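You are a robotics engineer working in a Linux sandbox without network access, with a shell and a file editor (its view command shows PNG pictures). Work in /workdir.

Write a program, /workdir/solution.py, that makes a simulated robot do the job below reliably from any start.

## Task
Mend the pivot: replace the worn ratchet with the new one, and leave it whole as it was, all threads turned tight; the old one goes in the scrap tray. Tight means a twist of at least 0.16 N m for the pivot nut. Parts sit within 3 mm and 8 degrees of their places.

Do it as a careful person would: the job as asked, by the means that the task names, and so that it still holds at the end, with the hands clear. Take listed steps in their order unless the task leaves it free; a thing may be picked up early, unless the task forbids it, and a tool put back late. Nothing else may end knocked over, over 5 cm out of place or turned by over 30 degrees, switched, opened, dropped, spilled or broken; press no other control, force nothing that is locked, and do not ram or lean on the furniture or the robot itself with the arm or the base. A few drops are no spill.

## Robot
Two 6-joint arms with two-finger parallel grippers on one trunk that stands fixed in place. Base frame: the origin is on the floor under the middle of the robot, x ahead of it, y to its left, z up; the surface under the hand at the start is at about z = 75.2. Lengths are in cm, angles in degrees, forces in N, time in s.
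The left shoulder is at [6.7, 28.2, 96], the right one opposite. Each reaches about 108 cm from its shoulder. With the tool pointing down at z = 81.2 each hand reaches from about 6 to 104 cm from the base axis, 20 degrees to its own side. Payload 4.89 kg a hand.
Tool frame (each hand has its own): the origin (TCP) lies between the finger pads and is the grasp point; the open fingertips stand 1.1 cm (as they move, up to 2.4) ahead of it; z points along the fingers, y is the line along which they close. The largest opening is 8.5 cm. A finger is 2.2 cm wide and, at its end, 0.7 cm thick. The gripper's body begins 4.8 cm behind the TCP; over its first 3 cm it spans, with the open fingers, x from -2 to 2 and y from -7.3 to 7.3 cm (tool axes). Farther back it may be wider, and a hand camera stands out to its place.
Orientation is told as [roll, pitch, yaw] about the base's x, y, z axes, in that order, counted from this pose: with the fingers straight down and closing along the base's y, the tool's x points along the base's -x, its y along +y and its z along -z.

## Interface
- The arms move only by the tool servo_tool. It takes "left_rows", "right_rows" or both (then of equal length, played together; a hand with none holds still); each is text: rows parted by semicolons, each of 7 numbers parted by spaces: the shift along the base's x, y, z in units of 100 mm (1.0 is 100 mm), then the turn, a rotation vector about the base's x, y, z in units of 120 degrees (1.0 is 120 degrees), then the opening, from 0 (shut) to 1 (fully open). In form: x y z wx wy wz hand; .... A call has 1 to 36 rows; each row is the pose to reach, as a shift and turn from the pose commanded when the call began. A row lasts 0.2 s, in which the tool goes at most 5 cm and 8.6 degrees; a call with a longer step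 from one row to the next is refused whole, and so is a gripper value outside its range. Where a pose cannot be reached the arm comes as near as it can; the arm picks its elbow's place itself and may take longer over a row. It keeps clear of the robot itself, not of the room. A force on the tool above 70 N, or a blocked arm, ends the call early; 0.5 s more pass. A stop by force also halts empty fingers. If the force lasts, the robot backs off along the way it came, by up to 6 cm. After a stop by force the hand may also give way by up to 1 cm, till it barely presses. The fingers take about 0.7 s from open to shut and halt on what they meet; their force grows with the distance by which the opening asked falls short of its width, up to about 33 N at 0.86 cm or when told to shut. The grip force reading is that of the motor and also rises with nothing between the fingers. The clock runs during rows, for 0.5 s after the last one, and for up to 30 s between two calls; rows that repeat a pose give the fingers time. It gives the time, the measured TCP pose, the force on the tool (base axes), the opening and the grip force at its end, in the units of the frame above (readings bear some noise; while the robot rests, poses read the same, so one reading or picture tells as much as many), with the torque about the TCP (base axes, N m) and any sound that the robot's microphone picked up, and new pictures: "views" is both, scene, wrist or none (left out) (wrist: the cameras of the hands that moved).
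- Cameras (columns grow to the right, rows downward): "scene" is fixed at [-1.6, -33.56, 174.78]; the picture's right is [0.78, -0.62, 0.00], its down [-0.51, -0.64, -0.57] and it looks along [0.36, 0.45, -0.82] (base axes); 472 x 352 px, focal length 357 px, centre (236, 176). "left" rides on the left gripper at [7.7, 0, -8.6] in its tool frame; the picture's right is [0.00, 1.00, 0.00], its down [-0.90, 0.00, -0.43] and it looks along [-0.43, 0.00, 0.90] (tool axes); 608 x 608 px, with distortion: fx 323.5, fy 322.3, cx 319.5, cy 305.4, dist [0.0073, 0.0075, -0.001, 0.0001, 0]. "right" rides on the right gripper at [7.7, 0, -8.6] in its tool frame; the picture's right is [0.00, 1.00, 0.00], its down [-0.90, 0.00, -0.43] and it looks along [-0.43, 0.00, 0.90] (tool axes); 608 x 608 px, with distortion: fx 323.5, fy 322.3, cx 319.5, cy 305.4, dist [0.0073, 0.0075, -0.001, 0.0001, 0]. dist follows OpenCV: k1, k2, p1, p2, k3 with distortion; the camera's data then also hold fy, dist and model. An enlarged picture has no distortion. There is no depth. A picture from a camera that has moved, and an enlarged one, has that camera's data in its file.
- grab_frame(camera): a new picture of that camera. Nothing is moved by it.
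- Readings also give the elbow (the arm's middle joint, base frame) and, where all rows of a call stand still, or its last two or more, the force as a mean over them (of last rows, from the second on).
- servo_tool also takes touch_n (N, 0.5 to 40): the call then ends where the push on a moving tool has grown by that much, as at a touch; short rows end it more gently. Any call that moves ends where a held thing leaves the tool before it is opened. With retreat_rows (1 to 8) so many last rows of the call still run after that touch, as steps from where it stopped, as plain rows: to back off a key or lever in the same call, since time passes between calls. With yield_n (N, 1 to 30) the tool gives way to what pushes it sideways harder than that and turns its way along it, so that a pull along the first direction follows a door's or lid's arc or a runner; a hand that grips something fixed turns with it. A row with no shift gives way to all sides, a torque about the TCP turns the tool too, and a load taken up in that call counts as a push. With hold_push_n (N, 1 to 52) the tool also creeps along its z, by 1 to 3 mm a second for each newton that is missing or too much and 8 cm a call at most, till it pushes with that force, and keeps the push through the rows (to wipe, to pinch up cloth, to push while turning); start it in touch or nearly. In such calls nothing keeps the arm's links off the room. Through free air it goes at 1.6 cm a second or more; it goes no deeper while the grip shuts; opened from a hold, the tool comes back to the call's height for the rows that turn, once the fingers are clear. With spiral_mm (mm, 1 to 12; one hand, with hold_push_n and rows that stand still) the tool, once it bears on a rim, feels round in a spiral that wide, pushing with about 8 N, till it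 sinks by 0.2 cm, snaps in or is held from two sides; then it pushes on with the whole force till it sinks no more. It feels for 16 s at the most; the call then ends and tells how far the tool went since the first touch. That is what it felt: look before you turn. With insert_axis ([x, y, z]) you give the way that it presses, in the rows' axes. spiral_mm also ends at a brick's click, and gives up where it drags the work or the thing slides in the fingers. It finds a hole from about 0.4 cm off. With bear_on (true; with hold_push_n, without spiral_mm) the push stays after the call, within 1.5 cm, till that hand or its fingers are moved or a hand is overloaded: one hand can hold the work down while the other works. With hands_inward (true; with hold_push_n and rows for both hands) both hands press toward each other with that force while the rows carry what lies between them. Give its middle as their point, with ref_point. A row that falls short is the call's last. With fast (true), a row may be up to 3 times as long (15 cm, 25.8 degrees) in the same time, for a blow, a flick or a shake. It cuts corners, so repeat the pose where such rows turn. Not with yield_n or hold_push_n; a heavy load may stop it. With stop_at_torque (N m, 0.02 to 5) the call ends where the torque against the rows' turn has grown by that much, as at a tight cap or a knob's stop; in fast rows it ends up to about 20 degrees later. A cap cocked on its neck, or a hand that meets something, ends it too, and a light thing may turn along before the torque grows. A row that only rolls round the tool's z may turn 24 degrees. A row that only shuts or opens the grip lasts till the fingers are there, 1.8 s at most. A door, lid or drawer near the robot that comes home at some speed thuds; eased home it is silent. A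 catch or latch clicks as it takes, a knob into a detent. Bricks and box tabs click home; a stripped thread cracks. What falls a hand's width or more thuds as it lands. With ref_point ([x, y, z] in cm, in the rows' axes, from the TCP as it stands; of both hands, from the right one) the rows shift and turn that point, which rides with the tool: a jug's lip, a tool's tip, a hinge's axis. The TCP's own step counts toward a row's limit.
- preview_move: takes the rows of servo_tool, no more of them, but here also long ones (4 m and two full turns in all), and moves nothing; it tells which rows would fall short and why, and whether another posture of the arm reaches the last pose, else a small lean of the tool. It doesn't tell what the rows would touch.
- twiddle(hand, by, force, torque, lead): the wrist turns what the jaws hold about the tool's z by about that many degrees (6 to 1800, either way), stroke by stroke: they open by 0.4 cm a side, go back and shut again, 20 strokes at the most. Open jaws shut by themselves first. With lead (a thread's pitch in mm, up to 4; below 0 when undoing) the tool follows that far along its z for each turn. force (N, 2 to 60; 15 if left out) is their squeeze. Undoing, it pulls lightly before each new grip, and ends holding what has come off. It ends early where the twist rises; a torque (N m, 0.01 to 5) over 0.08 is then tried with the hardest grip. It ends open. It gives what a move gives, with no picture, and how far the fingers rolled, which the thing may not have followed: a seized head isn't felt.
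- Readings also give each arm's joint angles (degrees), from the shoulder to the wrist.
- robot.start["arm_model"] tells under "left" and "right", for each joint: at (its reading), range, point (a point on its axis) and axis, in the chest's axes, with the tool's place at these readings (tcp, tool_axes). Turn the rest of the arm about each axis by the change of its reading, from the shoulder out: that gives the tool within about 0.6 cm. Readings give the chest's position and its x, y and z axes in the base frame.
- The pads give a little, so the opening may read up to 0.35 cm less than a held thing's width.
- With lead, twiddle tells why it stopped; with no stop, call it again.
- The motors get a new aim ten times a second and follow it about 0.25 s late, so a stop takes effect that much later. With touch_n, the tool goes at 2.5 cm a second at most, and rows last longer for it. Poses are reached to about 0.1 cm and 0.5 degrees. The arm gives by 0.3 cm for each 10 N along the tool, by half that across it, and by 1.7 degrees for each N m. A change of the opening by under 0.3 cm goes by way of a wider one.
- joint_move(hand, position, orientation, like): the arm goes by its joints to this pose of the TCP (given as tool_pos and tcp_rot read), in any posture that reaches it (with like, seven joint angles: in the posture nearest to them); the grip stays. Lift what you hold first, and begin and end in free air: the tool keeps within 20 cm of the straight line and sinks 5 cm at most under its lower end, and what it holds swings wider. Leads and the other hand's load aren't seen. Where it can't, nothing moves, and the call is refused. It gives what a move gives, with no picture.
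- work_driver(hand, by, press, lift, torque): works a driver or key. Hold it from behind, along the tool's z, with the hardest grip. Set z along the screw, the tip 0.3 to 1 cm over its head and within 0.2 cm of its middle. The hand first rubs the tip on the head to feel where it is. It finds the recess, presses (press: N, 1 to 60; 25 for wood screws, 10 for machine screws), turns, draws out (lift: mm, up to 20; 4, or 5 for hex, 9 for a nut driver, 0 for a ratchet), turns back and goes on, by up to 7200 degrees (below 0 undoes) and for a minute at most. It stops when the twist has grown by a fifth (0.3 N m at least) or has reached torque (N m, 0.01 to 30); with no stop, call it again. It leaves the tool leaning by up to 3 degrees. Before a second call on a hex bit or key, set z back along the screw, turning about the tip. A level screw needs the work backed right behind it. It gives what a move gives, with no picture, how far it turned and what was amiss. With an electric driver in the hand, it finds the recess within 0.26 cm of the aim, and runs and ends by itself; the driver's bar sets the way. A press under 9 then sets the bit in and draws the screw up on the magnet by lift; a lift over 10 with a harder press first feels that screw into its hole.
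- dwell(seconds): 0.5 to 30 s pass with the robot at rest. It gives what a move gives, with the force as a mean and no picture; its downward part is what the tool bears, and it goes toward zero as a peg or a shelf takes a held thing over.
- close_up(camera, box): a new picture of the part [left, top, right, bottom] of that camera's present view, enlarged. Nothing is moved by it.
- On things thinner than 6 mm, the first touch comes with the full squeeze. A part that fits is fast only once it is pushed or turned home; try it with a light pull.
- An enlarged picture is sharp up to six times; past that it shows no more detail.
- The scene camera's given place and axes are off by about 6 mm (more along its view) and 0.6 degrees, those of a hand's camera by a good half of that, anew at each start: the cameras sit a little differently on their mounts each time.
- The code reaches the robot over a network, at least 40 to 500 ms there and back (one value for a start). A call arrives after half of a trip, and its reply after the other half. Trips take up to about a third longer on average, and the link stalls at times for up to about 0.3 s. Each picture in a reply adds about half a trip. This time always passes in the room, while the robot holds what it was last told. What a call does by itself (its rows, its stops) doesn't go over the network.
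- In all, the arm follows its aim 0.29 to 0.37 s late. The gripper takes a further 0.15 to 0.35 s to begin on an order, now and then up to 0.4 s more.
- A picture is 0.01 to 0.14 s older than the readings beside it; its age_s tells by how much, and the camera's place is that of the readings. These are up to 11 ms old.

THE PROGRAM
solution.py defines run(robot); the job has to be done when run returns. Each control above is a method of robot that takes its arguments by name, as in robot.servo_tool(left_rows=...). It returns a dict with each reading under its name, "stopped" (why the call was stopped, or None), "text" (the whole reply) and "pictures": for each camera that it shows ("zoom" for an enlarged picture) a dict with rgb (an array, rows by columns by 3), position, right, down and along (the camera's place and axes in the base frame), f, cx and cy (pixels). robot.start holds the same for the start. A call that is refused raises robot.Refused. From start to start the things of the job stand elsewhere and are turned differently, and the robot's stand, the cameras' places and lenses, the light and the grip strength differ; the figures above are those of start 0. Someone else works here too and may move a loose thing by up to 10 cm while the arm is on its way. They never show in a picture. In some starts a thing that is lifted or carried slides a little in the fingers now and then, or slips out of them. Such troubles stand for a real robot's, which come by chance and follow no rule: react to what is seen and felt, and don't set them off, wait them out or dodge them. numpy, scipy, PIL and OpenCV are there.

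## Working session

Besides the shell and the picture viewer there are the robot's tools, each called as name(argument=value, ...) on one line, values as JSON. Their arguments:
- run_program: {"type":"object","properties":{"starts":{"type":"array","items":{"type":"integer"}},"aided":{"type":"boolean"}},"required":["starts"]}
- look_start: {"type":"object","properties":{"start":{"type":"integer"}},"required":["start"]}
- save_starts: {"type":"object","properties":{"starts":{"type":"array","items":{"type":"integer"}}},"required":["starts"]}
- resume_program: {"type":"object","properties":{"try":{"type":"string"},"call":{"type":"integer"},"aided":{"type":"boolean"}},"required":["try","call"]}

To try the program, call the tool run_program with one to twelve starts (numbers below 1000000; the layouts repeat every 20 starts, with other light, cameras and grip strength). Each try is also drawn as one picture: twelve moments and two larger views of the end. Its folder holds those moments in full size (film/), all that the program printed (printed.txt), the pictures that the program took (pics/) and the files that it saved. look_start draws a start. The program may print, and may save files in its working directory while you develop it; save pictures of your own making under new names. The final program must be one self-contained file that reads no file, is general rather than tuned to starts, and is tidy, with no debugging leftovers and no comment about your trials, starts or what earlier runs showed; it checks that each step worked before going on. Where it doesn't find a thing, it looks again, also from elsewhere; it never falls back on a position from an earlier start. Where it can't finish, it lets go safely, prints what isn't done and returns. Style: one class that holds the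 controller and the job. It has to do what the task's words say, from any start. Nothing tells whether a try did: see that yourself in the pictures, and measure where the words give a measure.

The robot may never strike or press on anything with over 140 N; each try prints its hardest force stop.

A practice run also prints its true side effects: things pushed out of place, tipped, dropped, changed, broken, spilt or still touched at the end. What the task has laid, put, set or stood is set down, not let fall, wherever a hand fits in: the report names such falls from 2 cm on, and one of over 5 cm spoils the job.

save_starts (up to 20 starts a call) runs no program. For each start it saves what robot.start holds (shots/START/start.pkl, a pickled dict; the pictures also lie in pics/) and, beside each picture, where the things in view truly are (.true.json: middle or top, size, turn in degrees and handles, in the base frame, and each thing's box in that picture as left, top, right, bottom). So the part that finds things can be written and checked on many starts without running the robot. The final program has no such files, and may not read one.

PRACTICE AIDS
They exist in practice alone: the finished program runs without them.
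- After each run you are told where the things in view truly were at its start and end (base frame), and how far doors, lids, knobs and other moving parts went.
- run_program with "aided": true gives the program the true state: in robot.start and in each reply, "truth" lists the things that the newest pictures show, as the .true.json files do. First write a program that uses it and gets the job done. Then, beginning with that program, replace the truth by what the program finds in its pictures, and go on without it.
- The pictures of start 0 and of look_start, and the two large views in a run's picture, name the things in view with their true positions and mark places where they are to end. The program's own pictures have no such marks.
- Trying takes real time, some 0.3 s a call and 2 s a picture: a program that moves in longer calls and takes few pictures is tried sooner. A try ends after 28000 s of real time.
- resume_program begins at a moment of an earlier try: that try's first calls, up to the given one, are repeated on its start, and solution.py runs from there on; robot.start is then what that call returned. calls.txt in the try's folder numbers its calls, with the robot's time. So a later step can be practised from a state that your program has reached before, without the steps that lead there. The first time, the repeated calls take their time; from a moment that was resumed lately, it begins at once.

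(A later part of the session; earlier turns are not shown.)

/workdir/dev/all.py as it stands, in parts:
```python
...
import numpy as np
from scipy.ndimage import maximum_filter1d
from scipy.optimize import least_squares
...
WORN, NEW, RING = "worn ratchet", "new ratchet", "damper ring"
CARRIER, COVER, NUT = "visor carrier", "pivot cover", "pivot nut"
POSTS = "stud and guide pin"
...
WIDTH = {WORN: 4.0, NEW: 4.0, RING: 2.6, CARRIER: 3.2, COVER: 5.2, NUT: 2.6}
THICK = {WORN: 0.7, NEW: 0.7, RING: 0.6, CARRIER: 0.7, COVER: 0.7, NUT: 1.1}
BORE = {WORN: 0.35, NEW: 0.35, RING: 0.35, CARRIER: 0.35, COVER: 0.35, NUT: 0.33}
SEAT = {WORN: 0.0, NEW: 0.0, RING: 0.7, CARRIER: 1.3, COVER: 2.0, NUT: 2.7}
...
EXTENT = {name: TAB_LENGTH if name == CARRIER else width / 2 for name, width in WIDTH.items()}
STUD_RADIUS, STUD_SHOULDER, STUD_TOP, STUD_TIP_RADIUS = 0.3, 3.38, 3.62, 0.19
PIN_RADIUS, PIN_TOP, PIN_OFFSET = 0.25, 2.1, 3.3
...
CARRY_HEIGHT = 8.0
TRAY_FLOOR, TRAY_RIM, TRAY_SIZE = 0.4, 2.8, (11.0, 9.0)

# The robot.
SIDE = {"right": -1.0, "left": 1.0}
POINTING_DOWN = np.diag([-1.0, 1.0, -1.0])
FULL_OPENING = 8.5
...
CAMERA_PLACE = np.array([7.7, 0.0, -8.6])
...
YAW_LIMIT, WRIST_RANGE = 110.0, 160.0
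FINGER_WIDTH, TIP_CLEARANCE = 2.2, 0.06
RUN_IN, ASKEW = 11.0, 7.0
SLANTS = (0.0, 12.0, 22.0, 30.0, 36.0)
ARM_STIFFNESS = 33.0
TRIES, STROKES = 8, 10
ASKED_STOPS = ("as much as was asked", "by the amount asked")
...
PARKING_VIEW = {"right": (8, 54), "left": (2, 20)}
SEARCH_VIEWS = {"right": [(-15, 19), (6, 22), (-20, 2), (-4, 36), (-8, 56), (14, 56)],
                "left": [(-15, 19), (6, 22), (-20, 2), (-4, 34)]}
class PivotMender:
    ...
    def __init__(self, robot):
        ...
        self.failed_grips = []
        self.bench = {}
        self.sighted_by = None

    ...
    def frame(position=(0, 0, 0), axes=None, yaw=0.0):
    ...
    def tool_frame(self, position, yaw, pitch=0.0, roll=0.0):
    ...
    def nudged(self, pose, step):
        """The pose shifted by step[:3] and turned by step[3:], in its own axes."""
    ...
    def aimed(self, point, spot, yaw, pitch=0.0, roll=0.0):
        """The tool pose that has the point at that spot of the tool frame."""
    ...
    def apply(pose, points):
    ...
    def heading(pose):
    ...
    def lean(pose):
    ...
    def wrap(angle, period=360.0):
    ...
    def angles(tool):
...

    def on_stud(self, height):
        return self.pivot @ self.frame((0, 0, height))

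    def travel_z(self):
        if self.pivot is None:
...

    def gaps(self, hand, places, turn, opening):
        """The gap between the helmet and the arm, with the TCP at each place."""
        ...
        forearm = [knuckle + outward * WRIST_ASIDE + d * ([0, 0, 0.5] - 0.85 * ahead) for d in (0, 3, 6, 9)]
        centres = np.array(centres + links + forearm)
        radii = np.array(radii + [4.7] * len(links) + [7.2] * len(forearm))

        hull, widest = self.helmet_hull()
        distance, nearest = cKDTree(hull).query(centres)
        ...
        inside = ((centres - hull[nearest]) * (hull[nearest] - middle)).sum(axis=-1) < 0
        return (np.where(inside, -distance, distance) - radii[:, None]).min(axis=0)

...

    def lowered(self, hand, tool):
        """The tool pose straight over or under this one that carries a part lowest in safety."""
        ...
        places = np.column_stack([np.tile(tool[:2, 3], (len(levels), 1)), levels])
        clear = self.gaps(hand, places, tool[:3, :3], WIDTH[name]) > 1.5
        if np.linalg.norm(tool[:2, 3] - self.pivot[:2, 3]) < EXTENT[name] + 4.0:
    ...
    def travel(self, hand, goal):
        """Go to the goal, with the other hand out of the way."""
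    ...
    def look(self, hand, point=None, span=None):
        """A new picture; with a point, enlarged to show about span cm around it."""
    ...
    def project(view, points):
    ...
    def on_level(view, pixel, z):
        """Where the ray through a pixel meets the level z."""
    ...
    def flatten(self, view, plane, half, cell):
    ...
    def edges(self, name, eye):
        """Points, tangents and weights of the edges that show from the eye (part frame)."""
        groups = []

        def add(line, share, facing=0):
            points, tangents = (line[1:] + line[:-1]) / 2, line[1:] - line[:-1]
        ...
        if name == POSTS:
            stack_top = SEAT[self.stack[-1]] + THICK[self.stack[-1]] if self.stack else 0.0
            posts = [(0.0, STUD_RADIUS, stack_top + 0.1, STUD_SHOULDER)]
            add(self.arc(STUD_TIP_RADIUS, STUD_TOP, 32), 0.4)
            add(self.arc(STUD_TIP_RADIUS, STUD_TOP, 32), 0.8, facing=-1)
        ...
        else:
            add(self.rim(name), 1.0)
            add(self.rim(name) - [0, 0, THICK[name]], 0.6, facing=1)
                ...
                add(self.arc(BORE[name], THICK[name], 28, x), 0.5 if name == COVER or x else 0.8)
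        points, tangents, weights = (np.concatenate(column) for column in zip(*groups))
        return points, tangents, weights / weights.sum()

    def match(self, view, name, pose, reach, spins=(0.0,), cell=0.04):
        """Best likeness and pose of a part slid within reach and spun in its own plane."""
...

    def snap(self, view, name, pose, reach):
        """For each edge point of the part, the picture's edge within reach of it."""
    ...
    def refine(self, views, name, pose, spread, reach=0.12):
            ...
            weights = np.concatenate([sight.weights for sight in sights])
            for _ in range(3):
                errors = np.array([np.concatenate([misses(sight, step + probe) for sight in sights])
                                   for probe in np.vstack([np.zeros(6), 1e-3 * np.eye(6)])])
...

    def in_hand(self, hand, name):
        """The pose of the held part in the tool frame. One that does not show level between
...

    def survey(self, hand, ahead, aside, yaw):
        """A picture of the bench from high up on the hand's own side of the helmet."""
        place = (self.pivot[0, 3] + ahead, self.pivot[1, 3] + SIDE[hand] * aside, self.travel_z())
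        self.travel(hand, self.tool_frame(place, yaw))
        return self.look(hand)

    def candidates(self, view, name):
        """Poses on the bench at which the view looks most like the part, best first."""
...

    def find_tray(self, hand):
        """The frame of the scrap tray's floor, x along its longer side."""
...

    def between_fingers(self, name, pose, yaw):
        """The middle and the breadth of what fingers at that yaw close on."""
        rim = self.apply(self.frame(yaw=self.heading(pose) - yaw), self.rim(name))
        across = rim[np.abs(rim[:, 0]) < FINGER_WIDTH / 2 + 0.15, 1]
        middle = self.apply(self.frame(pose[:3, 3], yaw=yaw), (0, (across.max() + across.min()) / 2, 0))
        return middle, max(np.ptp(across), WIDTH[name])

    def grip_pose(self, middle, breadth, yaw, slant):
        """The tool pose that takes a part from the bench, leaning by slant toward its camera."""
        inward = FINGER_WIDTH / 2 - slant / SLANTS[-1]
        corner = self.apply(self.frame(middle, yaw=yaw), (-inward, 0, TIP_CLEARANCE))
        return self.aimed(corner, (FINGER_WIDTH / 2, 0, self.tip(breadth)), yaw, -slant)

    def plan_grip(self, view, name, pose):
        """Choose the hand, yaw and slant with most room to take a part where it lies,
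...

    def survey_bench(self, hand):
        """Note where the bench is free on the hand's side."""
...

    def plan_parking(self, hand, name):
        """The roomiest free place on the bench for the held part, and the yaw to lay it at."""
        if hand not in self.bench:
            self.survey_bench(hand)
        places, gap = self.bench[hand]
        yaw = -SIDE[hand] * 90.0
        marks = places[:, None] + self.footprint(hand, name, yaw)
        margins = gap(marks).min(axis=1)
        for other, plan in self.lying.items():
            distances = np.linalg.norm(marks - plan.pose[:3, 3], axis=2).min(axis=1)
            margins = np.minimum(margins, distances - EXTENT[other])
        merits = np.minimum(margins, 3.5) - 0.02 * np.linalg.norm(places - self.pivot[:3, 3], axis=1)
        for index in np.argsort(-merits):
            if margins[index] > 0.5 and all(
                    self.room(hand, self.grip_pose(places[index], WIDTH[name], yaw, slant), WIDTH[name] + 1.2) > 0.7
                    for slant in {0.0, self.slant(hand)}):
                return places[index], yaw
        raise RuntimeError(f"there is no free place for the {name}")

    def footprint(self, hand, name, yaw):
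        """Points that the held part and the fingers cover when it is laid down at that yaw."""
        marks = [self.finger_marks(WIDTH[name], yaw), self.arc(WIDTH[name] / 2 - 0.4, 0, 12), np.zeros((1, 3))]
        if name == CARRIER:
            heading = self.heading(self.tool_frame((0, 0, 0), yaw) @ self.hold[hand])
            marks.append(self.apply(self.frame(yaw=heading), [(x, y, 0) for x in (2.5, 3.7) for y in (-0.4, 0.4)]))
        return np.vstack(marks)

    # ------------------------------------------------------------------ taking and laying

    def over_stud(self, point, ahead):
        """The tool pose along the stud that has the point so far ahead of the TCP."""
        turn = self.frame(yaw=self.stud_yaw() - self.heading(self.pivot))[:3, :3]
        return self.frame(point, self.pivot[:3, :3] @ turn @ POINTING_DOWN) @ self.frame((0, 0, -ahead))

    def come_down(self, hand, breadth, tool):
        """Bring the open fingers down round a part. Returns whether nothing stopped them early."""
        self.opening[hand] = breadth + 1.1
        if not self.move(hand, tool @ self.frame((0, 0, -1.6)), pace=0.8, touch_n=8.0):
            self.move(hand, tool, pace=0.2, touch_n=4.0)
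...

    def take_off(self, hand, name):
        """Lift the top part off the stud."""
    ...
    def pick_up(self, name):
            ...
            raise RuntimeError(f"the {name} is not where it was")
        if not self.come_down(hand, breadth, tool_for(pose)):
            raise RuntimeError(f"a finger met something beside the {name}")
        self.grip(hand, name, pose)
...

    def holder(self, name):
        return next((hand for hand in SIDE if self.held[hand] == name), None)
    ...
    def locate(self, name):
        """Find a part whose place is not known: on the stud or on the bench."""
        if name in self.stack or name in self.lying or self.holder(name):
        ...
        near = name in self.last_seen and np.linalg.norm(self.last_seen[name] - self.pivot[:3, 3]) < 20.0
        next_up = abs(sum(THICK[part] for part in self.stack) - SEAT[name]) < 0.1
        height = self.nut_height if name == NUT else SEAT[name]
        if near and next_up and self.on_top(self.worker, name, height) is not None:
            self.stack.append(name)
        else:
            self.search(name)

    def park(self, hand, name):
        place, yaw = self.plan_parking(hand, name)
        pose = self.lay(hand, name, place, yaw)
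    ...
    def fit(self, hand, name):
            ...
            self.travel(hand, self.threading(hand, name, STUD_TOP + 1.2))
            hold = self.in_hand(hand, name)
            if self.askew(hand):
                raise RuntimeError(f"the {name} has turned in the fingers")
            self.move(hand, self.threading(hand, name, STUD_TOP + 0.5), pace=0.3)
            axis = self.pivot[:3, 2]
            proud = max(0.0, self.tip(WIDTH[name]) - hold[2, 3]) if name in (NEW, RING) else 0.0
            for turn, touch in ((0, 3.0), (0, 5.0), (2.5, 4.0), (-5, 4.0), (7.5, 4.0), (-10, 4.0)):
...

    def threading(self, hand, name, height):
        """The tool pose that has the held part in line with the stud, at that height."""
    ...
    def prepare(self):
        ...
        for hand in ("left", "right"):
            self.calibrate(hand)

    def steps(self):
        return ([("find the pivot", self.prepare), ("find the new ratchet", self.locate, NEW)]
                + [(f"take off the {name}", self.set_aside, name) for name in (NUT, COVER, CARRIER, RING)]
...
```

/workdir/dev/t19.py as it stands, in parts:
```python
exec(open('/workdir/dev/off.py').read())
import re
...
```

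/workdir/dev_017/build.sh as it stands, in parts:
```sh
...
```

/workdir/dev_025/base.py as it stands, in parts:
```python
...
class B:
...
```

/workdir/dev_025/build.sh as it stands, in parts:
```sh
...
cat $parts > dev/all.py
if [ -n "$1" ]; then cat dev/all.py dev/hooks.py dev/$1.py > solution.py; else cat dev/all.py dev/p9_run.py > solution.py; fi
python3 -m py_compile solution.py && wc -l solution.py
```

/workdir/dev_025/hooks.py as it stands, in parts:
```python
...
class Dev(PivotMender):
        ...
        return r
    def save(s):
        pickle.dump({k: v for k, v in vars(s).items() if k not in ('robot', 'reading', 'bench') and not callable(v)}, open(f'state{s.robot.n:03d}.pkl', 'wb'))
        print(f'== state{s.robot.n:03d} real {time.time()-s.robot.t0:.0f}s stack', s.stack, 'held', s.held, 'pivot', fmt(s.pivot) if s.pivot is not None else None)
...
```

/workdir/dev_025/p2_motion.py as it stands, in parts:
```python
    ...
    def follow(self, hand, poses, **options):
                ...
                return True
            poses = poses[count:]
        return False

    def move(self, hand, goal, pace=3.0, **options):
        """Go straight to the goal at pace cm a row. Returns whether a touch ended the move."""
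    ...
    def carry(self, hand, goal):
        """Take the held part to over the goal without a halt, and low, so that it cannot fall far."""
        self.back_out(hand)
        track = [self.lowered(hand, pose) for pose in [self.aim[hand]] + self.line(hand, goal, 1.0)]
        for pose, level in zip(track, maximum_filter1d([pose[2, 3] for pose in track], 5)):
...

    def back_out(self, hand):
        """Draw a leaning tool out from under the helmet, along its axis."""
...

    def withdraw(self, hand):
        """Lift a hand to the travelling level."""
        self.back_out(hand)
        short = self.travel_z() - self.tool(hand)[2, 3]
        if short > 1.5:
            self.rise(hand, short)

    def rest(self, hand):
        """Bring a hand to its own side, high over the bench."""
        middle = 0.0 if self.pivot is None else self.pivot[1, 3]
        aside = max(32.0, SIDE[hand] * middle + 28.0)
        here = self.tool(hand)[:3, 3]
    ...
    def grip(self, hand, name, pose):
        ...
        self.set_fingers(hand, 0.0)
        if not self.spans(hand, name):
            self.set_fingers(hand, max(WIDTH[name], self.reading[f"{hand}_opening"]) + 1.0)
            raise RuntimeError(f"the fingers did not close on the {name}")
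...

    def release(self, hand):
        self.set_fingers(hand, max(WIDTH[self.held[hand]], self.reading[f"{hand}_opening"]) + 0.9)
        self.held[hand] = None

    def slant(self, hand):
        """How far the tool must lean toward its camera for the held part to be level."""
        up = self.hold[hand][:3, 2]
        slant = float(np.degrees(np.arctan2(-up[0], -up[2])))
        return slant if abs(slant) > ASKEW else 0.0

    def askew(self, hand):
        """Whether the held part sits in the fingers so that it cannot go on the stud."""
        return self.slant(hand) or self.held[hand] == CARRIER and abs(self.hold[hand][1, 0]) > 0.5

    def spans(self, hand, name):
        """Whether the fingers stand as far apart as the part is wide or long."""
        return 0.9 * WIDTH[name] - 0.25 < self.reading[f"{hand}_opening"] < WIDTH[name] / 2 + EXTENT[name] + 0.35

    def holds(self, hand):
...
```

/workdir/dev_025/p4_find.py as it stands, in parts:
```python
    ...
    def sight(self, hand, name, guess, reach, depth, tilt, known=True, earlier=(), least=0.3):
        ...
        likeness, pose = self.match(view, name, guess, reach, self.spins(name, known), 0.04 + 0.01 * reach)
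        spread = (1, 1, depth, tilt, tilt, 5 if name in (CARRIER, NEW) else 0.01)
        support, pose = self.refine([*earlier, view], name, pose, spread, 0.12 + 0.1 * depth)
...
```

```bash
cd /workdir; cat > dev/ed28.py <<'E'
exec(open('dev/ed.py').read())
# ---------------- head
sub(P1, "from scipy.ndimage import maximum_filter1d", "from scipy.ndimage import maximum_filter, maximum_filter1d")
sub(P1, "TRAY_FLOOR, TRAY_RIM, TRAY_SIZE = 0.4, 2.8, (11.0, 9.0)\n",
"""TRAY_FLOOR, TRAY_RIM, TRAY_SIZE = 0.4, 2.8, (11.0, 9.0)
# Boxes round the leaflet and the wall at the bench's end, as corners counted from the pivot.
FIXTURES = np.array([[(21, -21, -30), (40, 21, 0)], [(-60, -120, -30), (60, -78, 60)]], float)
""")
sub(P1, "TRIES, STROKES = 8, 10", "TRIES, STROKES = 12, 10")
cut(P1, "SEARCH_VIEWS =", "\n\nclass", """SEARCH_VIEWS = ([("left", *place) for place in ((-4, 34), (6, 22), (-15, 19), (-20, 2))]
                + [("right", *place) for place in ((14, 56), (-8, 56), (-4, 36), (6, 22), (-20, 2), (-15, 19))])
""")
sub(P1, "        self.bench = {}\n", "        self.overviews = {}\n        self.bench = {}\n")
sub(P1, '''    def on_stud(self, height):''', '''    def middle(self, name, pose):
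        return self.apply(pose, (0, 0, THICK[name] / 2))

    def body(self, name, pose):
        """Points round both faces of a part."""
        rim = self.rim(name)
        return self.apply(pose, np.vstack([rim, rim * [1, 1, 0]]))

    def on_stud(self, height):''')
cut(P1, "    def gaps(self", "        spread =", '''    def arm_balls(self, hand, places, turn, opening):
        """Centres and radii of balls that cover the arm's end, with the TCP at each place."""
''')
cut(P1, "        centres = np.array(centres + links + forearm)", "        hull, widest", '''        radii += [4.7] * len(links) + [7.2] * len(forearm)
        return np.array(centres + links + forearm), np.array(radii)[:, None]

    def helmet_gaps(self, centres, radii):
        """The gap between the helmet and the arm, for each of its places."""
''')
cut(P1, "        return (np.where(inside", "    def lowered", '''        return (np.where(inside, -distance, distance) - radii).min(axis=0)

    def room(self, hand, tool, opening):
        """The least gap to the helmet or a fixture on the way down and then in along the tool to that pose."""
        run_in = tool[:3, 3] - np.outer(np.linspace(0, RUN_IN, 9), tool[:3, 2])
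        above = run_in[-1] + np.outer(np.arange(1.5, 24, 1.5), (0, 0, 1))
        centres, radii = self.arm_balls(hand, np.vstack([run_in, above]), tool[:3, :3], opening)
        gaps = [np.linalg.norm(centres - np.clip(centres, *box), axis=-1) - radii
                for box in FIXTURES + self.pivot[:3, 3]]
        return float(min(np.min(gaps), self.helmet_gaps(centres, radii).min()))

''')
sub(P1, "clear = self.gaps(hand, places, tool[:3, :3], WIDTH[name]) > 1.5", "clear = self.helmet_gaps(*self.arm_balls(hand, places, tool[:3, :3], WIDTH[name])) > 1.5")
s=open(P1).read().rstrip('\n')+'\n'; open(P1,'w').write(s)

# ---------------- motion
cut(P2, "            poses = poses[count:]", "        return False\n\n    def move", '''            if np.linalg.norm(self.tool(hand)[:3, 3] - poses[count - 1][:3, 3]) > 2.0:
                raise RuntimeError(f"the {hand} hand cannot go that way")
            poses = poses[count:]
''')
sub(P2, '''                return False
        raise RuntimeError(f"the {hand} hand does not reach its goal")''', '''                return False
            self.aim[hand] = self.tool(hand)
        raise RuntimeError(f"the {hand} hand does not reach its goal")''')
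sub(P2, '''        self.back_out(hand)
        track = [''', '''        if self.lean(self.aim[hand]) > ASKEW:
            self.withdraw(hand)
            self.move(hand, self.tool_frame(self.aim[hand][:3, 3], self.angles(self.aim[hand])[2]))
        track = [''')
cut(P2, "    def back_out(self", "    def rest(self", '''    def withdraw(self, hand):
        """Lift a hand to the travelling level; a leaning one first backs out along its axis."""
        tool = self.tool(hand)
        short = self.board_z + RUN_IN + 2.0 - tool[2, 3]
        if self.lean(tool) > ASKEW and short > 0.5:
            self.slide(hand, short * tool[:3, 2] / tool[2, 2], 1.5)
        short = self.travel_z() - self.tool(hand)[2, 3]
        if short > 1.5:
            self.rise(hand, short)

''')
sub(P2, '''        if not self.spans(hand, name):
            self.set_fingers(hand, max''', '''        if not self.spans(hand, name, edgewise=self.lean(pose) > STEEP):
            self.set_fingers(hand, max''')
cut(P2, "    def release(self", None, '''    def release(self, hand):
        self.set_fingers(hand, self.reading[f"{hand}_opening"] + 1.1)
        self.held[hand] = None

    def spans(self, hand, name, edgewise=False):
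        """Whether the fingers stand as far apart as the part is wide or long, or else thick."""
        least = THICK[name] if edgewise else 0.9 * WIDTH[name]
        return least - 0.25 < self.reading[f"{hand}_opening"] < WIDTH[name] / 2 + EXTENT[name] + 0.35

    def holds(self, hand):
        """Whether the part that the hand took is still between its fingers."""
        return self.held[hand] is not None and self.spans(hand, self.held[hand], edgewise=True)

    def askew(self, hand):
        """Whether the held part sits in the fingers so that it cannot go on the stud."""
        name, hold = self.held[hand], self.hold[hand]
        return self.lean(hold) > ASKEW or not self.spans(hand, name) or name == CARRIER and abs(hold[1, 0]) > 0.5
''')
sub(P1, "RUN_IN, ASKEW = 11.0, 7.0", "RUN_IN, ASKEW, STEEP = 11.0, 7.0, 35.0")

# ---------------- vision
sub(P3, '''        groups = []

''', '''        if name != POSTS and eye[2] < THICK[name] / 2:
            mirror, lift = np.array([1, 1, -1]), np.array([0, 0, THICK[name]])
            points, tangents, weights = self.edges(name, eye * mirror + lift)
            return points * mirror + lift, tangents * mirror, weights
        groups = []

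''')
cut(P3, "            add(self.rim(name), 1.0)", "        points, tangents, weights = (np.concatenate", '''            rim, down = self.rim(name), np.array([0, 0, -THICK[name]])
            frontal = np.clip(1.6 * (eye + down)[2] / np.linalg.norm(eye + down), 0.05, 1.0)
            add(rim, 1.0)
            add(rim + down, 0.6 + 1.2 * (1 - frontal), facing=1)
            for x in (0.0, PIN_OFFSET) if name == CARRIER else (0.0,):
                add(self.arc(BORE[name], THICK[name], 28, x), frontal ** 2 * (0.5 if name == COVER or x else 0.8))
            across = rim @ np.cross([0, 0, 1], eye)
            for corner in rim[[across.argmin(), across.argmax()]] if frontal < 1.0 else ():
                add(np.linspace(corner, corner + down, 6), 0.25 * (1 - frontal))
''')
cut(P3, "    def match(self", "    def snap(self", '''    def matches(self, view, name, poses, reach, cell):
        """Slide each pose level within reach to where it is most like the view.
        Returns the likenesses with the slid poses, best first."""
        origin = self.apply(poses[0], (0, 0, STUD_TOP if name == POSTS else THICK[name]))
        eye = view.camera[:3, 3] - origin

        def shadow(points):
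            points = points - origin
            return (eye + (points - eye) * eye[2] / (eye[2] - points[:, 2:]))[:, :2]

        templates = []
        for pose in poses:
            points, tangents, weights = self.edges(name, self.apply(np.linalg.inv(pose), view.camera[:3, 3]))
            places = shadow(self.apply(pose, points))
            run = (shadow(self.apply(pose, points + 0.01 * tangents)) - places) @ [1, 1j]
            templates.append((places, -np.exp(2j * np.angle(run)) * weights))
        extent = min(max(np.abs(places).max() for places, _ in templates), 12.0) + 1.0
        flat = cv2.GaussianBlur(self.flatten(view, self.frame(origin), reach + extent, cell), (0, 0), 0.7)
        slope = cv2.Sobel(flat, cv2.CV_32F, 1, 0) + 1j * cv2.Sobel(flat, cv2.CV_32F, 0, 1)
        energy = (np.abs(slope) ** 2).sum(axis=2).astype(np.float32)
        field = (slope ** 2).sum(axis=2) / (0.5 * energy + 0.7 * cv2.GaussianBlur(energy, (0, 0), 3.0) + 250.0)
        field = cv2.GaussianBlur(np.dstack([field.real, field.imag]).astype(np.float32), (0, 0), 0.7)
        steps = int(reach / cell)
        window, found = 2 * steps + 1, []
        for pose, (places, wanted) in zip(poses, templates):
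            corners = np.clip(np.round(places / cell).astype(int) + len(field) // 2 - steps, 0, len(field) - window)
            score = np.zeros((window, window), np.float32)
            for (x, y), w in zip(corners, wanted):
                patch = field[y:y + window, x:x + window]
                score += np.float32(w.real) * patch[..., 0] + np.float32(w.imag) * patch[..., 1]
            row, column = np.unravel_index(score.argmax(), score.shape)
            shift = np.array([column - steps, row - steps, 0]) * cell
            found.append((float(score[row, column]), self.frame(shift) @ pose))
        return sorted(found, key=lambda entry: -entry[0])

    def match(self, view, name, pose, reach, spins=(0.0,), cell=0.04):
        """Best likeness and pose of a part slid within reach and spun about its axis."""
        return self.matches(view, name, [pose @ self.frame(yaw=spin) for spin in spins], reach, cell)[0]

''')
s=open(P3).read().rstrip('\n')+'''

    def attitudes(self, name, point):
        """Poses round a point that cover every way in which a part can lie, lean or stand."""
        spins = np.arange(0.0, 360.0, 20.0) if name == CARRIER else self.spins(name, False)[::4]
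        turns = [(azimuth, tilt, spin) for tilt in np.arange(0.0, 91.0, 15.0) for spin in spins
                 for azimuth in np.linspace(0, 360, 1 + int(24 * np.sin(np.radians(tilt))), endpoint=False)]
        lower = self.frame((0, 0, -THICK[name] / 2))
        return [self.frame(point, axes) @ lower for axes in Rotation.from_euler("ZYZ", turns, degrees=True).as_matrix()]

    def neighbours(self, name, pose):
        """Poses that are tipped and spun a little from this one."""
        spins = np.arange(-12.0, 13.0, 4.0) if name == CARRIER else self.spins(name, False)[::2]
        return [self.nudged(pose, np.array([0, 0, 0, x, y, spin]))
                for x, y, spin in product((0, -6, 6), (0, -6, 6), spins)]

    def crossing(self, views, points):
        """Where the rays from each view's camera through its point meet."""
        eyes = np.array([view.camera[:3, 3] for view in views])
        rays = (points - eyes) / np.linalg.norm(points - eyes, axis=1, keepdims=True)
        across = np.eye(3) - rays[:, :, None] * rays[:, None, :]
        return np.linalg.solve(across.sum(axis=0), np.einsum("nij,nj->i", across, eyes))

    def changes(self, before, now):
        """Points on the bench at which two views from one place differ, the clearest first."""
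        def shade(image):
            return np.log(cv2.GaussianBlur(image, (0, 0), 0.8) + 15.0)

        def excess(old):
            near = np.ones((5, 5), np.uint8)
            return np.maximum(new - cv2.dilate(old, near), cv2.erode(old, near) - new).max(axis=2)

        pixels = np.moveaxis(np.indices(now.image.shape[1::-1], float), 0, -1).swapaxes(0, 1)
        origins = self.project(before, self.on_level(now, pixels, self.board_z)).astype(np.float32)
        old, new = shade(before.image), shade(now.image)
        new -= np.median(new - old, axis=(0, 1))
        aligned = cv2.remap(old, origins, None, cv2.INTER_LINEAR, borderMode=cv2.BORDER_REPLICATE)
        change = np.clip(np.minimum(excess(old), excess(aligned)) - 0.05, 0.0, 0.2)
        change[self.coloured(now.image, "green") & self.coloured(before.image, "green")] = 0.0

        half, cell, origin = 32.0, 0.2, np.append(now.tool[:2, 3], self.board_z)
        flat = self.flatten(SimpleNamespace(**{**vars(now), "image": change}), self.frame(origin), half, cell)
        flat = cv2.GaussianBlur(flat, (0, 0), 1.1 / cell)
        peaks = np.argwhere((flat == maximum_filter(flat, int(6.0 / cell))) & (flat > 0.003))
        peaks = peaks[np.argsort(-flat[tuple(peaks.T)])]
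        return [origin + (column * cell - half, row * cell - half, 0) for row, column in peaks]
'''
open(P3,'w').write(s)
E
python3 dev/ed28.py; grep -n "slant\|back_out\|gaps(" dev/p4_find.py dev/p5_job.py dev/p2_motion.py
```

```text
dev/p4_find.py:265:    def grip_pose(self, middle, breadth, yaw, slant):
dev/p4_find.py:266:        """The tool pose that takes a part from the bench, leaning by slant toward its camera."""
dev/p4_find.py:267:        inward = FINGER_WIDTH / 2 - slant / SLANTS[-1]
dev/p4_find.py:269:        return self.aimed(corner, (FINGER_WIDTH / 2, 0, self.tip(breadth)), yaw, -slant)
dev/p4_find.py:272:        """Choose the hand, yaw and slant with most room to take a part where it lies,
dev/p4_find.py:280:        for hand, yaw, slant in product(SIDE, self.wrap(yaws), SLANTS):
dev/p4_find.py:284:            room = self.room(hand, self.grip_pose(middle, breadth, yaw, slant), breadth + 1.2)
dev/p4_find.py:286:            again = sum(np.exp(-(self.wrap(grip.yaw - yaw, 180) / 20) ** 2 - ((grip.slant - slant) / 30) ** 2)
dev/p4_find.py:290:            merit = (min(room, 1.5) - 4 * crowded - 0.03 * slant - 2.5 * again - 0.4 * oblique
dev/p4_find.py:294:                options.append((merit, SimpleNamespace(pose=pose, hand=hand, yaw=yaw, slant=slant)))
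dev/p4_find.py:322:                    self.room(hand, self.grip_pose(places[index], WIDTH[name], yaw, slant), WIDTH[name] + 1.2) > 0.7
dev/p4_find.py:323:                    for slant in {0.0, self.slant(hand)}):
dev/p5_job.py:52:            return self.grip_pose(*self.between_fingers(name, pose, plan.yaw), plan.yaw, plan.slant)
dev/p5_job.py:74:        self.travel(hand, self.aimed(place + [0, 0, 4.0], self.hold[hand][:3, 3], yaw, -self.slant(hand)))
dev/p5_job.py:120:        self.lying[name] = SimpleNamespace(pose=pose, hand=hand, yaw=yaw, slant=0.0)
```

```bash
cd /workdir; cat > dev/ed29.py <<'E'
exec(open('dev/ed.py').read())
cut(P4, "    def candidates(self", "    def find_tray(self", '''    def overview(self, station):
        hand, ahead, aside = station
        self.opening[hand] = FULL_OPENING
        return self.survey(hand, ahead, aside, -SIDE[hand] * 90.0)

    def note_bench(self):
        """Keep pictures of the whole bench, against which a part that has gone astray will show."""
        self.overviews = {station: self.overview(station) for station in SEARCH_VIEWS}

    def candidates(self, view, name):
        """Points on the bench at which the view looks most like the part lying flat, best first."""
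        spins = np.arange(0.0, 360.0, 15.0) if name == CARRIER else self.spins(name, False)[::2]
        found = []
        for shift in np.mgrid[-24:25:8, -24:25:8, 0:1].reshape(3, -1).T:
            guess = self.frame(np.append(view.tool[:2, 3], self.board_z) + shift)
            pixel = self.project(view, guess[:3, 3])
            if (pixel > 0).all() and (pixel < view.image.shape[1::-1]).all():
                found.append(self.match(view, name, guess, 4.2, spins, 0.12))
        found = [entry for entry in found if entry[0] > 0.15 and self.has_colour(view, name, entry[1])]
        return [pose[:3, 3] for likeness, pose in sorted(found, key=lambda entry: -entry[0])]

    def guesses(self, view, name, point, reach):
        """The few poses within reach of a point, in any attitude, that are most like the view."""
        rough = self.matches(view, name, self.attitudes(name, point), reach, 0.16)
        distinct = []
        for _, pose in rough[:200]:
            steps = [self.apply(pose, (1, 0, 0)) - self.apply(other, (1, 0, 0)) for other in distinct]
            if len(distinct) < 8 and self.has_colour(view, name, pose) and all(
                    np.linalg.norm(step) > 0.9 or abs(pose[:3, 2] @ other[:3, 2]) < 0.93
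                    for step, other in zip(steps, distinct)):
                distinct.append(pose)
        closer = [self.matches(view, name, self.neighbours(name, pose), 0.5, 0.07)[0] for pose in distinct]
        return [pose for likeness, pose in sorted(closer, key=lambda entry: -entry[0])[:5] if likeness > 0.4]

    def recognise(self, hand, name, point, reach):
        """The pose of a part that lies, leans or stands within reach of a point, from two views; or None."""
        span, home = 2 * (EXTENT[name] + reach + 1.0), self.aim[hand]
        views = [self.look(hand, point, span)]
        guesses = self.guesses(views[0], name, point, reach)
        if not guesses:
            return None
        outward = home[:3, 3] - self.pivot[:3, 3]
        aside = np.array([0, 1, 0] if abs(outward[0]) > abs(outward[1]) else [1, 0, 0])
        self.travel(hand, self.frame(np.copysign(9.0, (point - home[:3, 3]) @ aside) * aside) @ home)
        views.append(self.look(hand, point, span))
        self.travel(hand, home)
        found = []
        for pose in guesses:
            middles = np.array([self.middle(name, seen)
                                for seen in (pose, self.match(views[1], name, pose, 1.8, cell=0.07)[1])])
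            middle = self.crossing(views, middles)
            if abs(middle[2] - point[2]) < 3.5:
                pose = self.frame(middle - middles[0]) @ pose
                spread = (1, 1, 1, 8, 8, 8 if name in (CARRIER, NEW) else 0.01)
                found.append(self.refine(views, name, pose, spread, 0.25))
        support, pose = max(found, key=lambda entry: entry[0], default=(0.0, None))
        if support < 0.55 or not all(self.has_colour(view, name, pose) for view in views):
            return None
        return pose if pose[2, 2] > 0 else self.nudged(pose, np.array([0, 0, THICK[name], 180, 0, 0]))

    def is_stray(self, point):
        """Whether a point is on the bench, and apart from the parts whose places are known."""
        return abs(point[0] - self.pivot[0, 3]) < 30.0 and all(
            np.linalg.norm(point[:2] - plan.pose[:2, 3]) > WIDTH[name] / 2 for name, plan in self.lying.items())

    def search(self, name):
        """Look all over the bench and round the pivot for a part, first where it was last."""
        last = self.last_seen.get(name, self.pivot[:3, 3] + (-15, -19, 0))[:2] - self.pivot[:2, 3]
        stations = sorted(SEARCH_VIEWS + [PIVOT_VIEW],
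                          key=lambda at: np.linalg.norm(last - (at[1], SIDE[at[0]] * at[2])))
        for by_change, station in product((True, False) if name in self.last_seen else (False,), stations):
            hand, view = station[0], self.overview(station)
            if station == PIVOT_VIEW:
                spots, reach = [self.on_stud(self.stack_top() + 0.5)[:3, 3]], 5.0
            else:
                spots = self.changes(self.overviews[station], view) if by_change else self.candidates(view, name)
                spots, reach = [spot + (0, 0, 0.5) for spot in spots if self.is_stray(spot)][:3], 3.0
            for spot in spots:
                pose = self.recognise(hand, name, spot, reach)
                if pose is not None and self.is_stray(pose[:3, 3]):
                    self.last_seen[name] = pose[:3, 3]
                    self.lying[name] = self.plan_grip(view, name, pose)
                    return
        raise RuntimeError(f"the {name} is nowhere to be seen")

''')
sub(P1, "SEARCH_VIEWS = (", 'PIVOT_VIEW = ("right", 0, -3)\nSEARCH_VIEWS = (')
sub(P1, '''    def travel_z(self):''', '''    def stack_top(self):
        return sum(THICK[name] for name in self.stack)

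    def travel_z(self):''')
cut(P3, "            stack_top = SEAT", "            add(self.arc(STUD_TIP_RADIUS", "            posts = [(0.0, STUD_RADIUS, self.stack_top() + 0.1, STUD_SHOULDER)]\n")
sub(P5, "abs(sum(THICK[part] for part in self.stack) - SEAT[name])", "abs(self.stack_top() - SEAT[name])")

cut(P4, "    def between_fingers(self", "    def grip_pose(self", '''    def between_fingers(self, name, pose, yaw):
        """The middle, at the level of their tips, and the breadth of what fingers at that yaw close on.
        They keep to the low side of a part that leans on something."""
        body, middle = self.body(name, pose), self.middle(name, pose)
        level = pose[2, 3] if self.lean(pose) < ASKEW else max(body[:, 2].min(), middle[2] - 1.0)
        fingers = self.frame((*middle[:2], level), yaw=yaw)
        downhill = np.clip(2.0 * pose[:2, 2] @ fingers[:2, 0], -0.6, 0.6) * (ASKEW < self.lean(pose) < 80.0)
        along, across, up = self.apply(np.linalg.inv(fingers), body).T
        across = across[(np.abs(along - downhill) < FINGER_WIDTH / 2 + 0.15) & (up > -0.1)]
        return self.apply(fingers, (downhill, (across.max() + across.min()) / 2, 0)), np.ptp(across) + 0.05

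''')
cut(P4, "    def plan_grip(self", "    def survey_bench(self", '''    def awkwardness(self, name, pose, yaw):
        """How ill fingers at that yaw suit a part. They should close along the level diameter of one
        that leans, or on the faces of one that stands, and take a flat one as it will go on the stud."""
        if self.lean(pose) > ASKEW:
            skew = np.radians(yaw) - np.arctan2(pose[1, 2], pose[0, 2])
            steepness = np.sin(np.radians(self.lean(pose)))
            return 2.5 * steepness * (abs(np.sin(2 * skew)) + np.sin(skew) ** 2 * (0.1 + 2 * pose[2, 2]))
        crosswise = abs(self.wrap(yaw - self.heading(pose if name == CARRIER else self.pivot), 180))
        if name == CARRIER:
            return 0.002 * crosswise + 0.6 * (crosswise > 25)
        return 0.002 * crosswise + 0.4 * (abs(self.wrap(crosswise, 90)) > 1)

    def plan_grip(self, view, name, pose):
        """Choose the hand, yaw and slant with most room to take a part where it lies,
        unlike the grips that have failed there."""
        place, options = pose[:3, 3], []
        gap = self.free_space(view, place[2] + THICK[name])
        on_helmet = place[2] > self.pivot[2, 3] - 3.0
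        own = np.degrees(np.arctan2(pose[1, 2], pose[0, 2])) if self.lean(pose) > ASKEW else self.heading(pose)
        yaws = np.append(self.heading(self.pivot) + np.arange(0, 360, 15), own + np.arange(0, 360, 90))
        failed = [grip for grip in self.failed_grips if np.linalg.norm(grip.pose[:2, 3] - place[:2]) < 1.5]
        for hand, yaw, slant in product(SIDE, self.wrap(yaws), SLANTS[:1] if on_helmet else SLANTS):
            if abs(yaw) > YAW_LIMIT or SIDE[hand] * (place[1] - self.pivot[1, 3]) < -22.0:
                continue
            middle, breadth = self.between_fingers(name, pose, yaw)
            room = 0.0 if on_helmet else self.room(hand, self.grip_pose(middle, breadth, yaw, slant), breadth + 1.2)
            crowded = (gap(middle + self.finger_marks(breadth, yaw)) < 0.15).mean()
            again = sum(np.exp(-(self.wrap(grip.yaw - yaw, 180) / 20) ** 2 - ((grip.slant - slant) / 30) ** 2)
                        for grip in failed)
            merit = (min(room, 1.5) - 4 * crowded - 0.03 * slant - 2.5 * again - self.awkwardness(name, pose, yaw)
                     - 0.001 * abs(yaw - self.stud_yaw()) - 0.1 * (hand != self.worker))
            if room > -0.3:
                options.append((merit, SimpleNamespace(pose=pose, hand=hand, yaw=yaw, slant=slant)))
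        if not options:
            raise RuntimeError(f"no hand has room to take the {name}")
        return max(options, key=lambda option: option[0])[1]

''')
cut(P4, "    def plan_parking(self", None, '''    def plan_parking(self, hand, name):
        """The roomiest free place on the bench for the held part, and the yaw to lay it at."""
        if hand not in self.bench:
            self.survey_bench(hand)
        places, gap = self.bench[hand]
        for yaw in (-SIDE[hand] * 90.0, 0.0, SIDE[hand] * 90.0):
            tool = self.laying(hand, name, np.zeros(3), yaw)
            marks = places[:, None] + self.footprint(hand, name, tool)
            margins = gap(marks).min(axis=1)
            for other, plan in self.lying.items():
                distances = np.linalg.norm(marks - plan.pose[:3, 3], axis=2).min(axis=1)
                margins = np.minimum(margins, distances - EXTENT[other])
            merits = np.minimum(margins, 3.5) - 0.02 * np.linalg.norm(places - self.pivot[:3, 3], axis=1)
            for index in np.argsort(-merits):
                tools = self.frame(places[index]) @ tool, self.grip_pose(places[index], WIDTH[name], yaw, 0.0)
                if margins[index] > 0.5 and all(self.room(hand, pose, WIDTH[name] + 1.2) > 0.7 for pose in tools):
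                    return places[index], yaw
        raise RuntimeError(f"there is no free place for the {name}")

    def laying(self, hand, name, place, yaw):
        """The tool pose that sets the held part down at a place, as level as the tool can lean for."""
        hold = self.hold[hand]
        hinge = np.cross(POINTING_DOWN @ hold[:3, 2], (0, 0, -np.sign(hold[2, 2])))
        angle = min(self.lean(hold), SLANTS[-1]) if self.lean(hold) > ASKEW else 0.0
        turn = Rotation.from_rotvec(angle * hinge / max(np.linalg.norm(hinge), 1e-6), degrees=True)
        tool = self.frame(axes=turn.as_matrix() @ POINTING_DOWN, yaw=yaw)
        tool[:3, 3] = place - np.append((tool @ hold)[:2, 3], self.body(name, tool @ hold)[:, 2].min())
        return tool

    def footprint(self, hand, name, tool):
        """Points on the bench under the held part, the fingers and whatever of the hand is low."""
        marks = [self.finger_marks(WIDTH[name], self.angles(tool)[2]), self.arc(WIDTH[name] / 2 - 0.4, 0, 12)]
        hull = self.apply(tool, [(0, 0, 2), (0, 0, -2), (0, 0, -6), (0, 0, -10), CAMERA_PLACE])
        marks.append(hull[hull[:, 2] < 10.0])
        if name == CARRIER:
            marks.append(self.apply(tool @ self.hold[hand], [(x, y, 0) for x in (2.5, 3.7) for y in (-0.4, 0.4)]))
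        return np.vstack(marks) * [1, 1, 0]
''')

# ---------------- job
cut(P5, "    def come_down(self", "    def take_off(self", '''    def come_down(self, hand, breadth, tool, slack=0.25):
        """Bring the open fingers down round a part. Returns whether they came within slack of the pose."""
        self.opening[hand] = min(breadth + 1.1, FULL_OPENING)
        if not self.move(hand, tool @ self.frame((0, 0, -1.6)), pace=0.8, touch_n=8.0):
            self.move(hand, tool, pace=0.2, touch_n=4.0)
        return self.apply(np.linalg.inv(self.tool(hand)), tool[:3, 3])[2] < slack

    def draw_off(self, hand, length):
        """Draw the held part straight up, feeling for a snag that lasts."""
        name, goal = self.held[hand], self.aim[hand] @ self.frame((0, 0, -length))
        if all(self.slide(hand, goal[:3, 3] - self.aim[hand][:3, 3], 0.3, touch_n=8.0) for _ in range(2)):
            self.release(hand)
            raise RuntimeError(f"the {name} sticks")
        if not self.holds(hand):
            raise RuntimeError(f"the {name} slipped from the fingers")

''')
sub(P5, '''        if not self.come_down(hand, breadth, tool_for(pose)):
''', '''        middle, breadth = self.between_fingers(name, pose, plan.yaw)
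        if not self.come_down(hand, breadth, tool_for(pose), max(0.25, self.middle(name, pose)[2] - middle[2] - 0.2)):
''')
cut(P5, '''        self.travel(hand, self.aimed(place + [0, 0, 4.0]''', "    def holder(self", '''        tool = self.laying(hand, name, place + [0, 0, 4.0], yaw)
        if self.lean(tool) > ASKEW:
            self.travel(hand, self.tool_frame(tool[:3, 3] + [0, 0, CARRY_HEIGHT - 4.0], yaw))
        self.travel(hand, tool)
        legs = (2.8, 0.5), (3.0, 0.15), (4.0, 0.15)
        if not any(self.rise(hand, -depth, pace, touch_n=3.0) for depth, pace in legs):
            raise RuntimeError(f"nothing bears the {name}")
        pose = self.tool(hand) @ self.hold[hand]
        lowest = self.body(name, pose)[:, 2].min()
        if lowest > place[2] + 2.0:
            self.bench.pop(hand, None)
            raise RuntimeError(f"something lies where the {name} should go")
        self.release(hand)
        self.slide(hand, -4.0 * tool[:3, 2], 1.0)
        guess = self.frame((*pose[:2, 3], np.clip(lowest, place[2] - 1.0, place[2])), yaw=self.heading(pose))
        pose = self.sight(hand, name, guess, 2.0, 0.3, 3.0, known=False, least=0.4)[0]
        if pose is None:
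            raise RuntimeError(f"the {name} does not lie where it was set down")
        return pose

''')
sub(P5, '''            hold = self.in_hand(hand, name)
            if self.askew(hand):
                raise RuntimeError(f"the {name} has turned in the fingers")
''', '''            hold = self.in_hand(hand, name)
            if self.askew(hand):
                raise RuntimeError(f"the {name} has turned in the fingers")
            if name == NUT or attempt:
                hold = self.feel_underside(hand, name)
''')
sub(P5, '''        for _ in range(3):
            if self.sighted_by''', '''        for attempt in range(3):
            if self.sighted_by''')
sub(P5, '''    def threading(self''', '''    def feel_underside(self, hand, name):
        """Touch the tip of the stud with the held part, beside its bore. That tells how far along
        the camera's line of sight it sits. Returns its pose in the tool frame."""
        axis, hold = self.pivot[:3, 2], self.hold[hand]
        self.move(hand, self.threading(hand, name, STUD_TOP + 0.5) @ self.frame((0, 0.8, 0)), pace=0.4)
        if not self.slide(hand, -1.2 * axis, 0.1, touch_n=2.0):
            self.slide(hand, 1.2 * axis, 0.4)
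            raise RuntimeError(f"the {name} does not touch the stud")
        top = self.apply(hold, (0, 0, THICK[name]))
        if name == NUT:
            hold = self.frame(top, POINTING_DOWN) @ self.frame((0, 0, -THICK[NUT]))
        sightline = top - self.mount[hand][:3, 3]
        self.hold[hand] = self.frame(sightline / sightline[2] * (self.held_height(hand) - STUD_TOP)) @ hold
        self.slide(hand, 0.5 * axis, 0.25)
        return self.hold[hand]

    def threading(self''')
sub(P5, '''        return ([("find the pivot", self.prepare), ("find the new ratchet", self.locate, NEW)]''',
'''        return ([("find the pivot", self.prepare), ("find the new ratchet", self.locate, NEW)]''')
sub(P5, '''            self.calibrate(hand)

''', '''            self.calibrate(hand)
        self.note_bench()

''')
E
python3 dev/ed29.py; dev/build.sh s2; python3 -m pyflakes dev/all.py 2>/dev/null; grep -n "self.slant" dev/all.py
```

```text
1633 solution.py
```

```bash
cd /workdir; cat > dev/ed30.py <<'E'
exec(open('dev/ed.py').read())
sub(P4, '''    def survey(self, hand, ahead, aside, yaw):
        """A picture of the bench from high up on the hand's own side of the helmet."""
        place = (self.pivot[0, 3] + ahead, self.pivot[1, 3] + SIDE[hand] * aside, self.travel_z())
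''', '''    def survey(self, hand, ahead, aside, yaw, lift=0.0):
        """A picture of the bench from high up on the hand's own side of the helmet."""
        place = (self.pivot[0, 3] + ahead, self.pivot[1, 3] + SIDE[hand] * aside, self.travel_z() + lift)
''')
sub(P4, "-SIDE[hand] * 90.0)\n\n    def note_bench", "-SIDE[hand] * 90.0, 12.0 * (station == PIVOT_VIEW))\n\n    def note_bench")
sub(P1, 'PIVOT_VIEW = ("right", 0, -3)', 'PIVOT_VIEW = ("right", 0, -1)')
cut(P4, "        outward = home[:3, 3]", "        views.append(self.look(hand, point, span))", '''        x, y = home[:2, 3] - self.pivot[:2, 3]
        aside = np.array([0, SIDE[hand], 0] if abs(x) > abs(y) else [np.copysign(1, -x), 0, 0])
        self.travel(hand, self.frame(0.25 * (views[0].camera[2, 3] - point[2]) * aside) @ home)
''')
sub(P4, "if self.is_stray(spot)][:3], 3.0", "if self.is_stray(spot)][:4], 3.0")
sub(P4, "on_helmet = place[2] > self.pivot[2, 3] - 3.0\n", "on_helmet = self.on_helmet(pose)\n")
sub(P4, '''    def in_hand(self''', '''    def on_helmet(self, pose):
        return pose[2, 3] > self.pivot[2, 3] - 3.0

    def in_hand(self''')
sub(P5, '''        """Find a part whose place is not known: on the stud or on the bench."""''', '''        """Find a part whose place is not known. One that lies on the helmet, or not flat, is laid on the bench."""''')
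sub(P5, '''            self.stack.append(name)
        else:
            self.search(name)
''', '''            self.stack.append(name)
            return
        self.search(name)
        if self.lean(self.lying[name].pose) > ASKEW or self.on_helmet(self.lying[name].pose):
            self.park(self.pick_up(name), name)
''')
sub('dev/hooks.py', "    def save(s):", '''    def guesses(s, view, name, point, reach):
        t=time.process_time(); r = super().guesses(view, name, point, reach); tr = s.robot.truth.get(name)
        print(f'   guesses v{view.n} {name} at', (point - s.pivot[:3, 3]).round(1), len(r), f'cpu {time.process_time()-t:.1f}', ('truth', (tr['centre'] - s.pivot[:3, 3]).round(1), tr['tilt']) if tr else ''); return r
    def recognise(s, hand, name, point, reach):
        r = super().recognise(hand, name, point, reach); tr = s.robot.truth.get(name)
        if r is not None: print('   RECOGNISED', name, s.middle(name, r).round(1), 'lean', round(s.lean(r)), ('truth', tr['centre'], tr['tilt']) if tr else '')
        return r
    def changes(s, before, now):
        r = super().changes(before, now); print(f'   changes v{before.n} v{now.n}', [(p - s.pivot[:3, 3])[:2].round().tolist() for p in r[:8]]); return r
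    def save(s):''')
sub('dev/hooks.py', "k not in ('robot', 'reading', 'bench')", "k not in ('robot', 'reading', 'bench', 'overviews')")
E
python3 dev/ed30.py; dev/build.sh s2
cat > dev/t20.py <<'E'
exec(open('/workdir/dev/off.py').read())
m=mender(0); ims=[]
for run,name in (('025_start0',NEW),('025_start5',COVER),('025_start6',NUT),('025_start3',NEW),('025_start4',RING),('025_start8',CARRIER)):
    fs=sorted(glob.glob(f'/workdir/runs/{run}/v*.pkl')); ref=None; last=None
    for f in fs:
        d=pickle.load(open(f,'rb'))
        if d['hand']!='right' or d['pivot'] is None or d['pic']['f']>400: continue
        v=load(m,f); rel=v.tool[:3,3]-m.pivot[:3,3]
        if np.hypot(rel[0]+15,rel[1]+19)<1.5:
            if ref is None: ref=v
            else: last=v
    if last is None: print(run,'none'); continue
    t=time.time(); sp=m.changes(ref,last); tr=last.truth.get(name)
    print(run,[(p-m.pivot[:3,3])[:2].round().tolist() for p in sp], 'truth',tr and ((tr['centre']-m.pivot[:3,3]).round(1),tr['tilt']),round(time.time()-t,1))
    im=u8(last.image)
    for i,p in enumerate(sp):
        u=m.project(last,p).astype(int); cv2.circle(im,tuple(int(x) for x in u),18,(255,0,255),1); cv2.putText(im,str(i),(int(u[0])+18,int(u[1])),0,.6,(0,255,255),2)
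    ims.append(im)
grid(ims,3)
E
python3 dev/t20.py
```

```text
1647 solution.py
025_start0 [[-17.0, -18.0], [6.0, -38.0], [-18.0, -42.0], [-43.0, -41.0]] truth (array([-14.9, -18.5, -25.4]), 90) 0.3
025_start5 [[3.0, -23.0], [-10.0, 13.0], [2.0, -8.0], [-44.0, 11.0], [-13.0, -24.0]] truth (array([ -0.7, -23.6, -25.1]), 66) 0.4
025_start6 [[-17.0, -18.0], [4.0, -16.0], [2.0, -41.0], [-24.0, -16.0], [-47.0, 13.0], [-10.0, -5.0]] truth (array([  4. , -16.9, -26.1]), 90) 0.4
025_start3 [[-17.0, -18.0], [-25.0, -16.0], [-14.0, -41.0], [0.0, -41.0], [-26.0, -34.0], [-26.0, -28.0], [-37.0, -41.0], [-28.0, 5.0], [-44.0, -40.0], [-27.0, 13.0], [-27.0, 0.0]] truth (array([-25.3, -15.6, -26.9]), 92) 0.3
025_start4 none
025_start8 [[-4.0, -39.0], [17.0, -13.0], [-30.0, -15.0], [-32.0, 7.0], [-28.0, -40.0], [-26.0, -32.0], [-32.0, 13.0], [-10.0, 13.0], [-27.0, -26.0], [-32.0, 1.0]] truth (array([ -5. , -39.2, -25.3]), 50) 0.4
```

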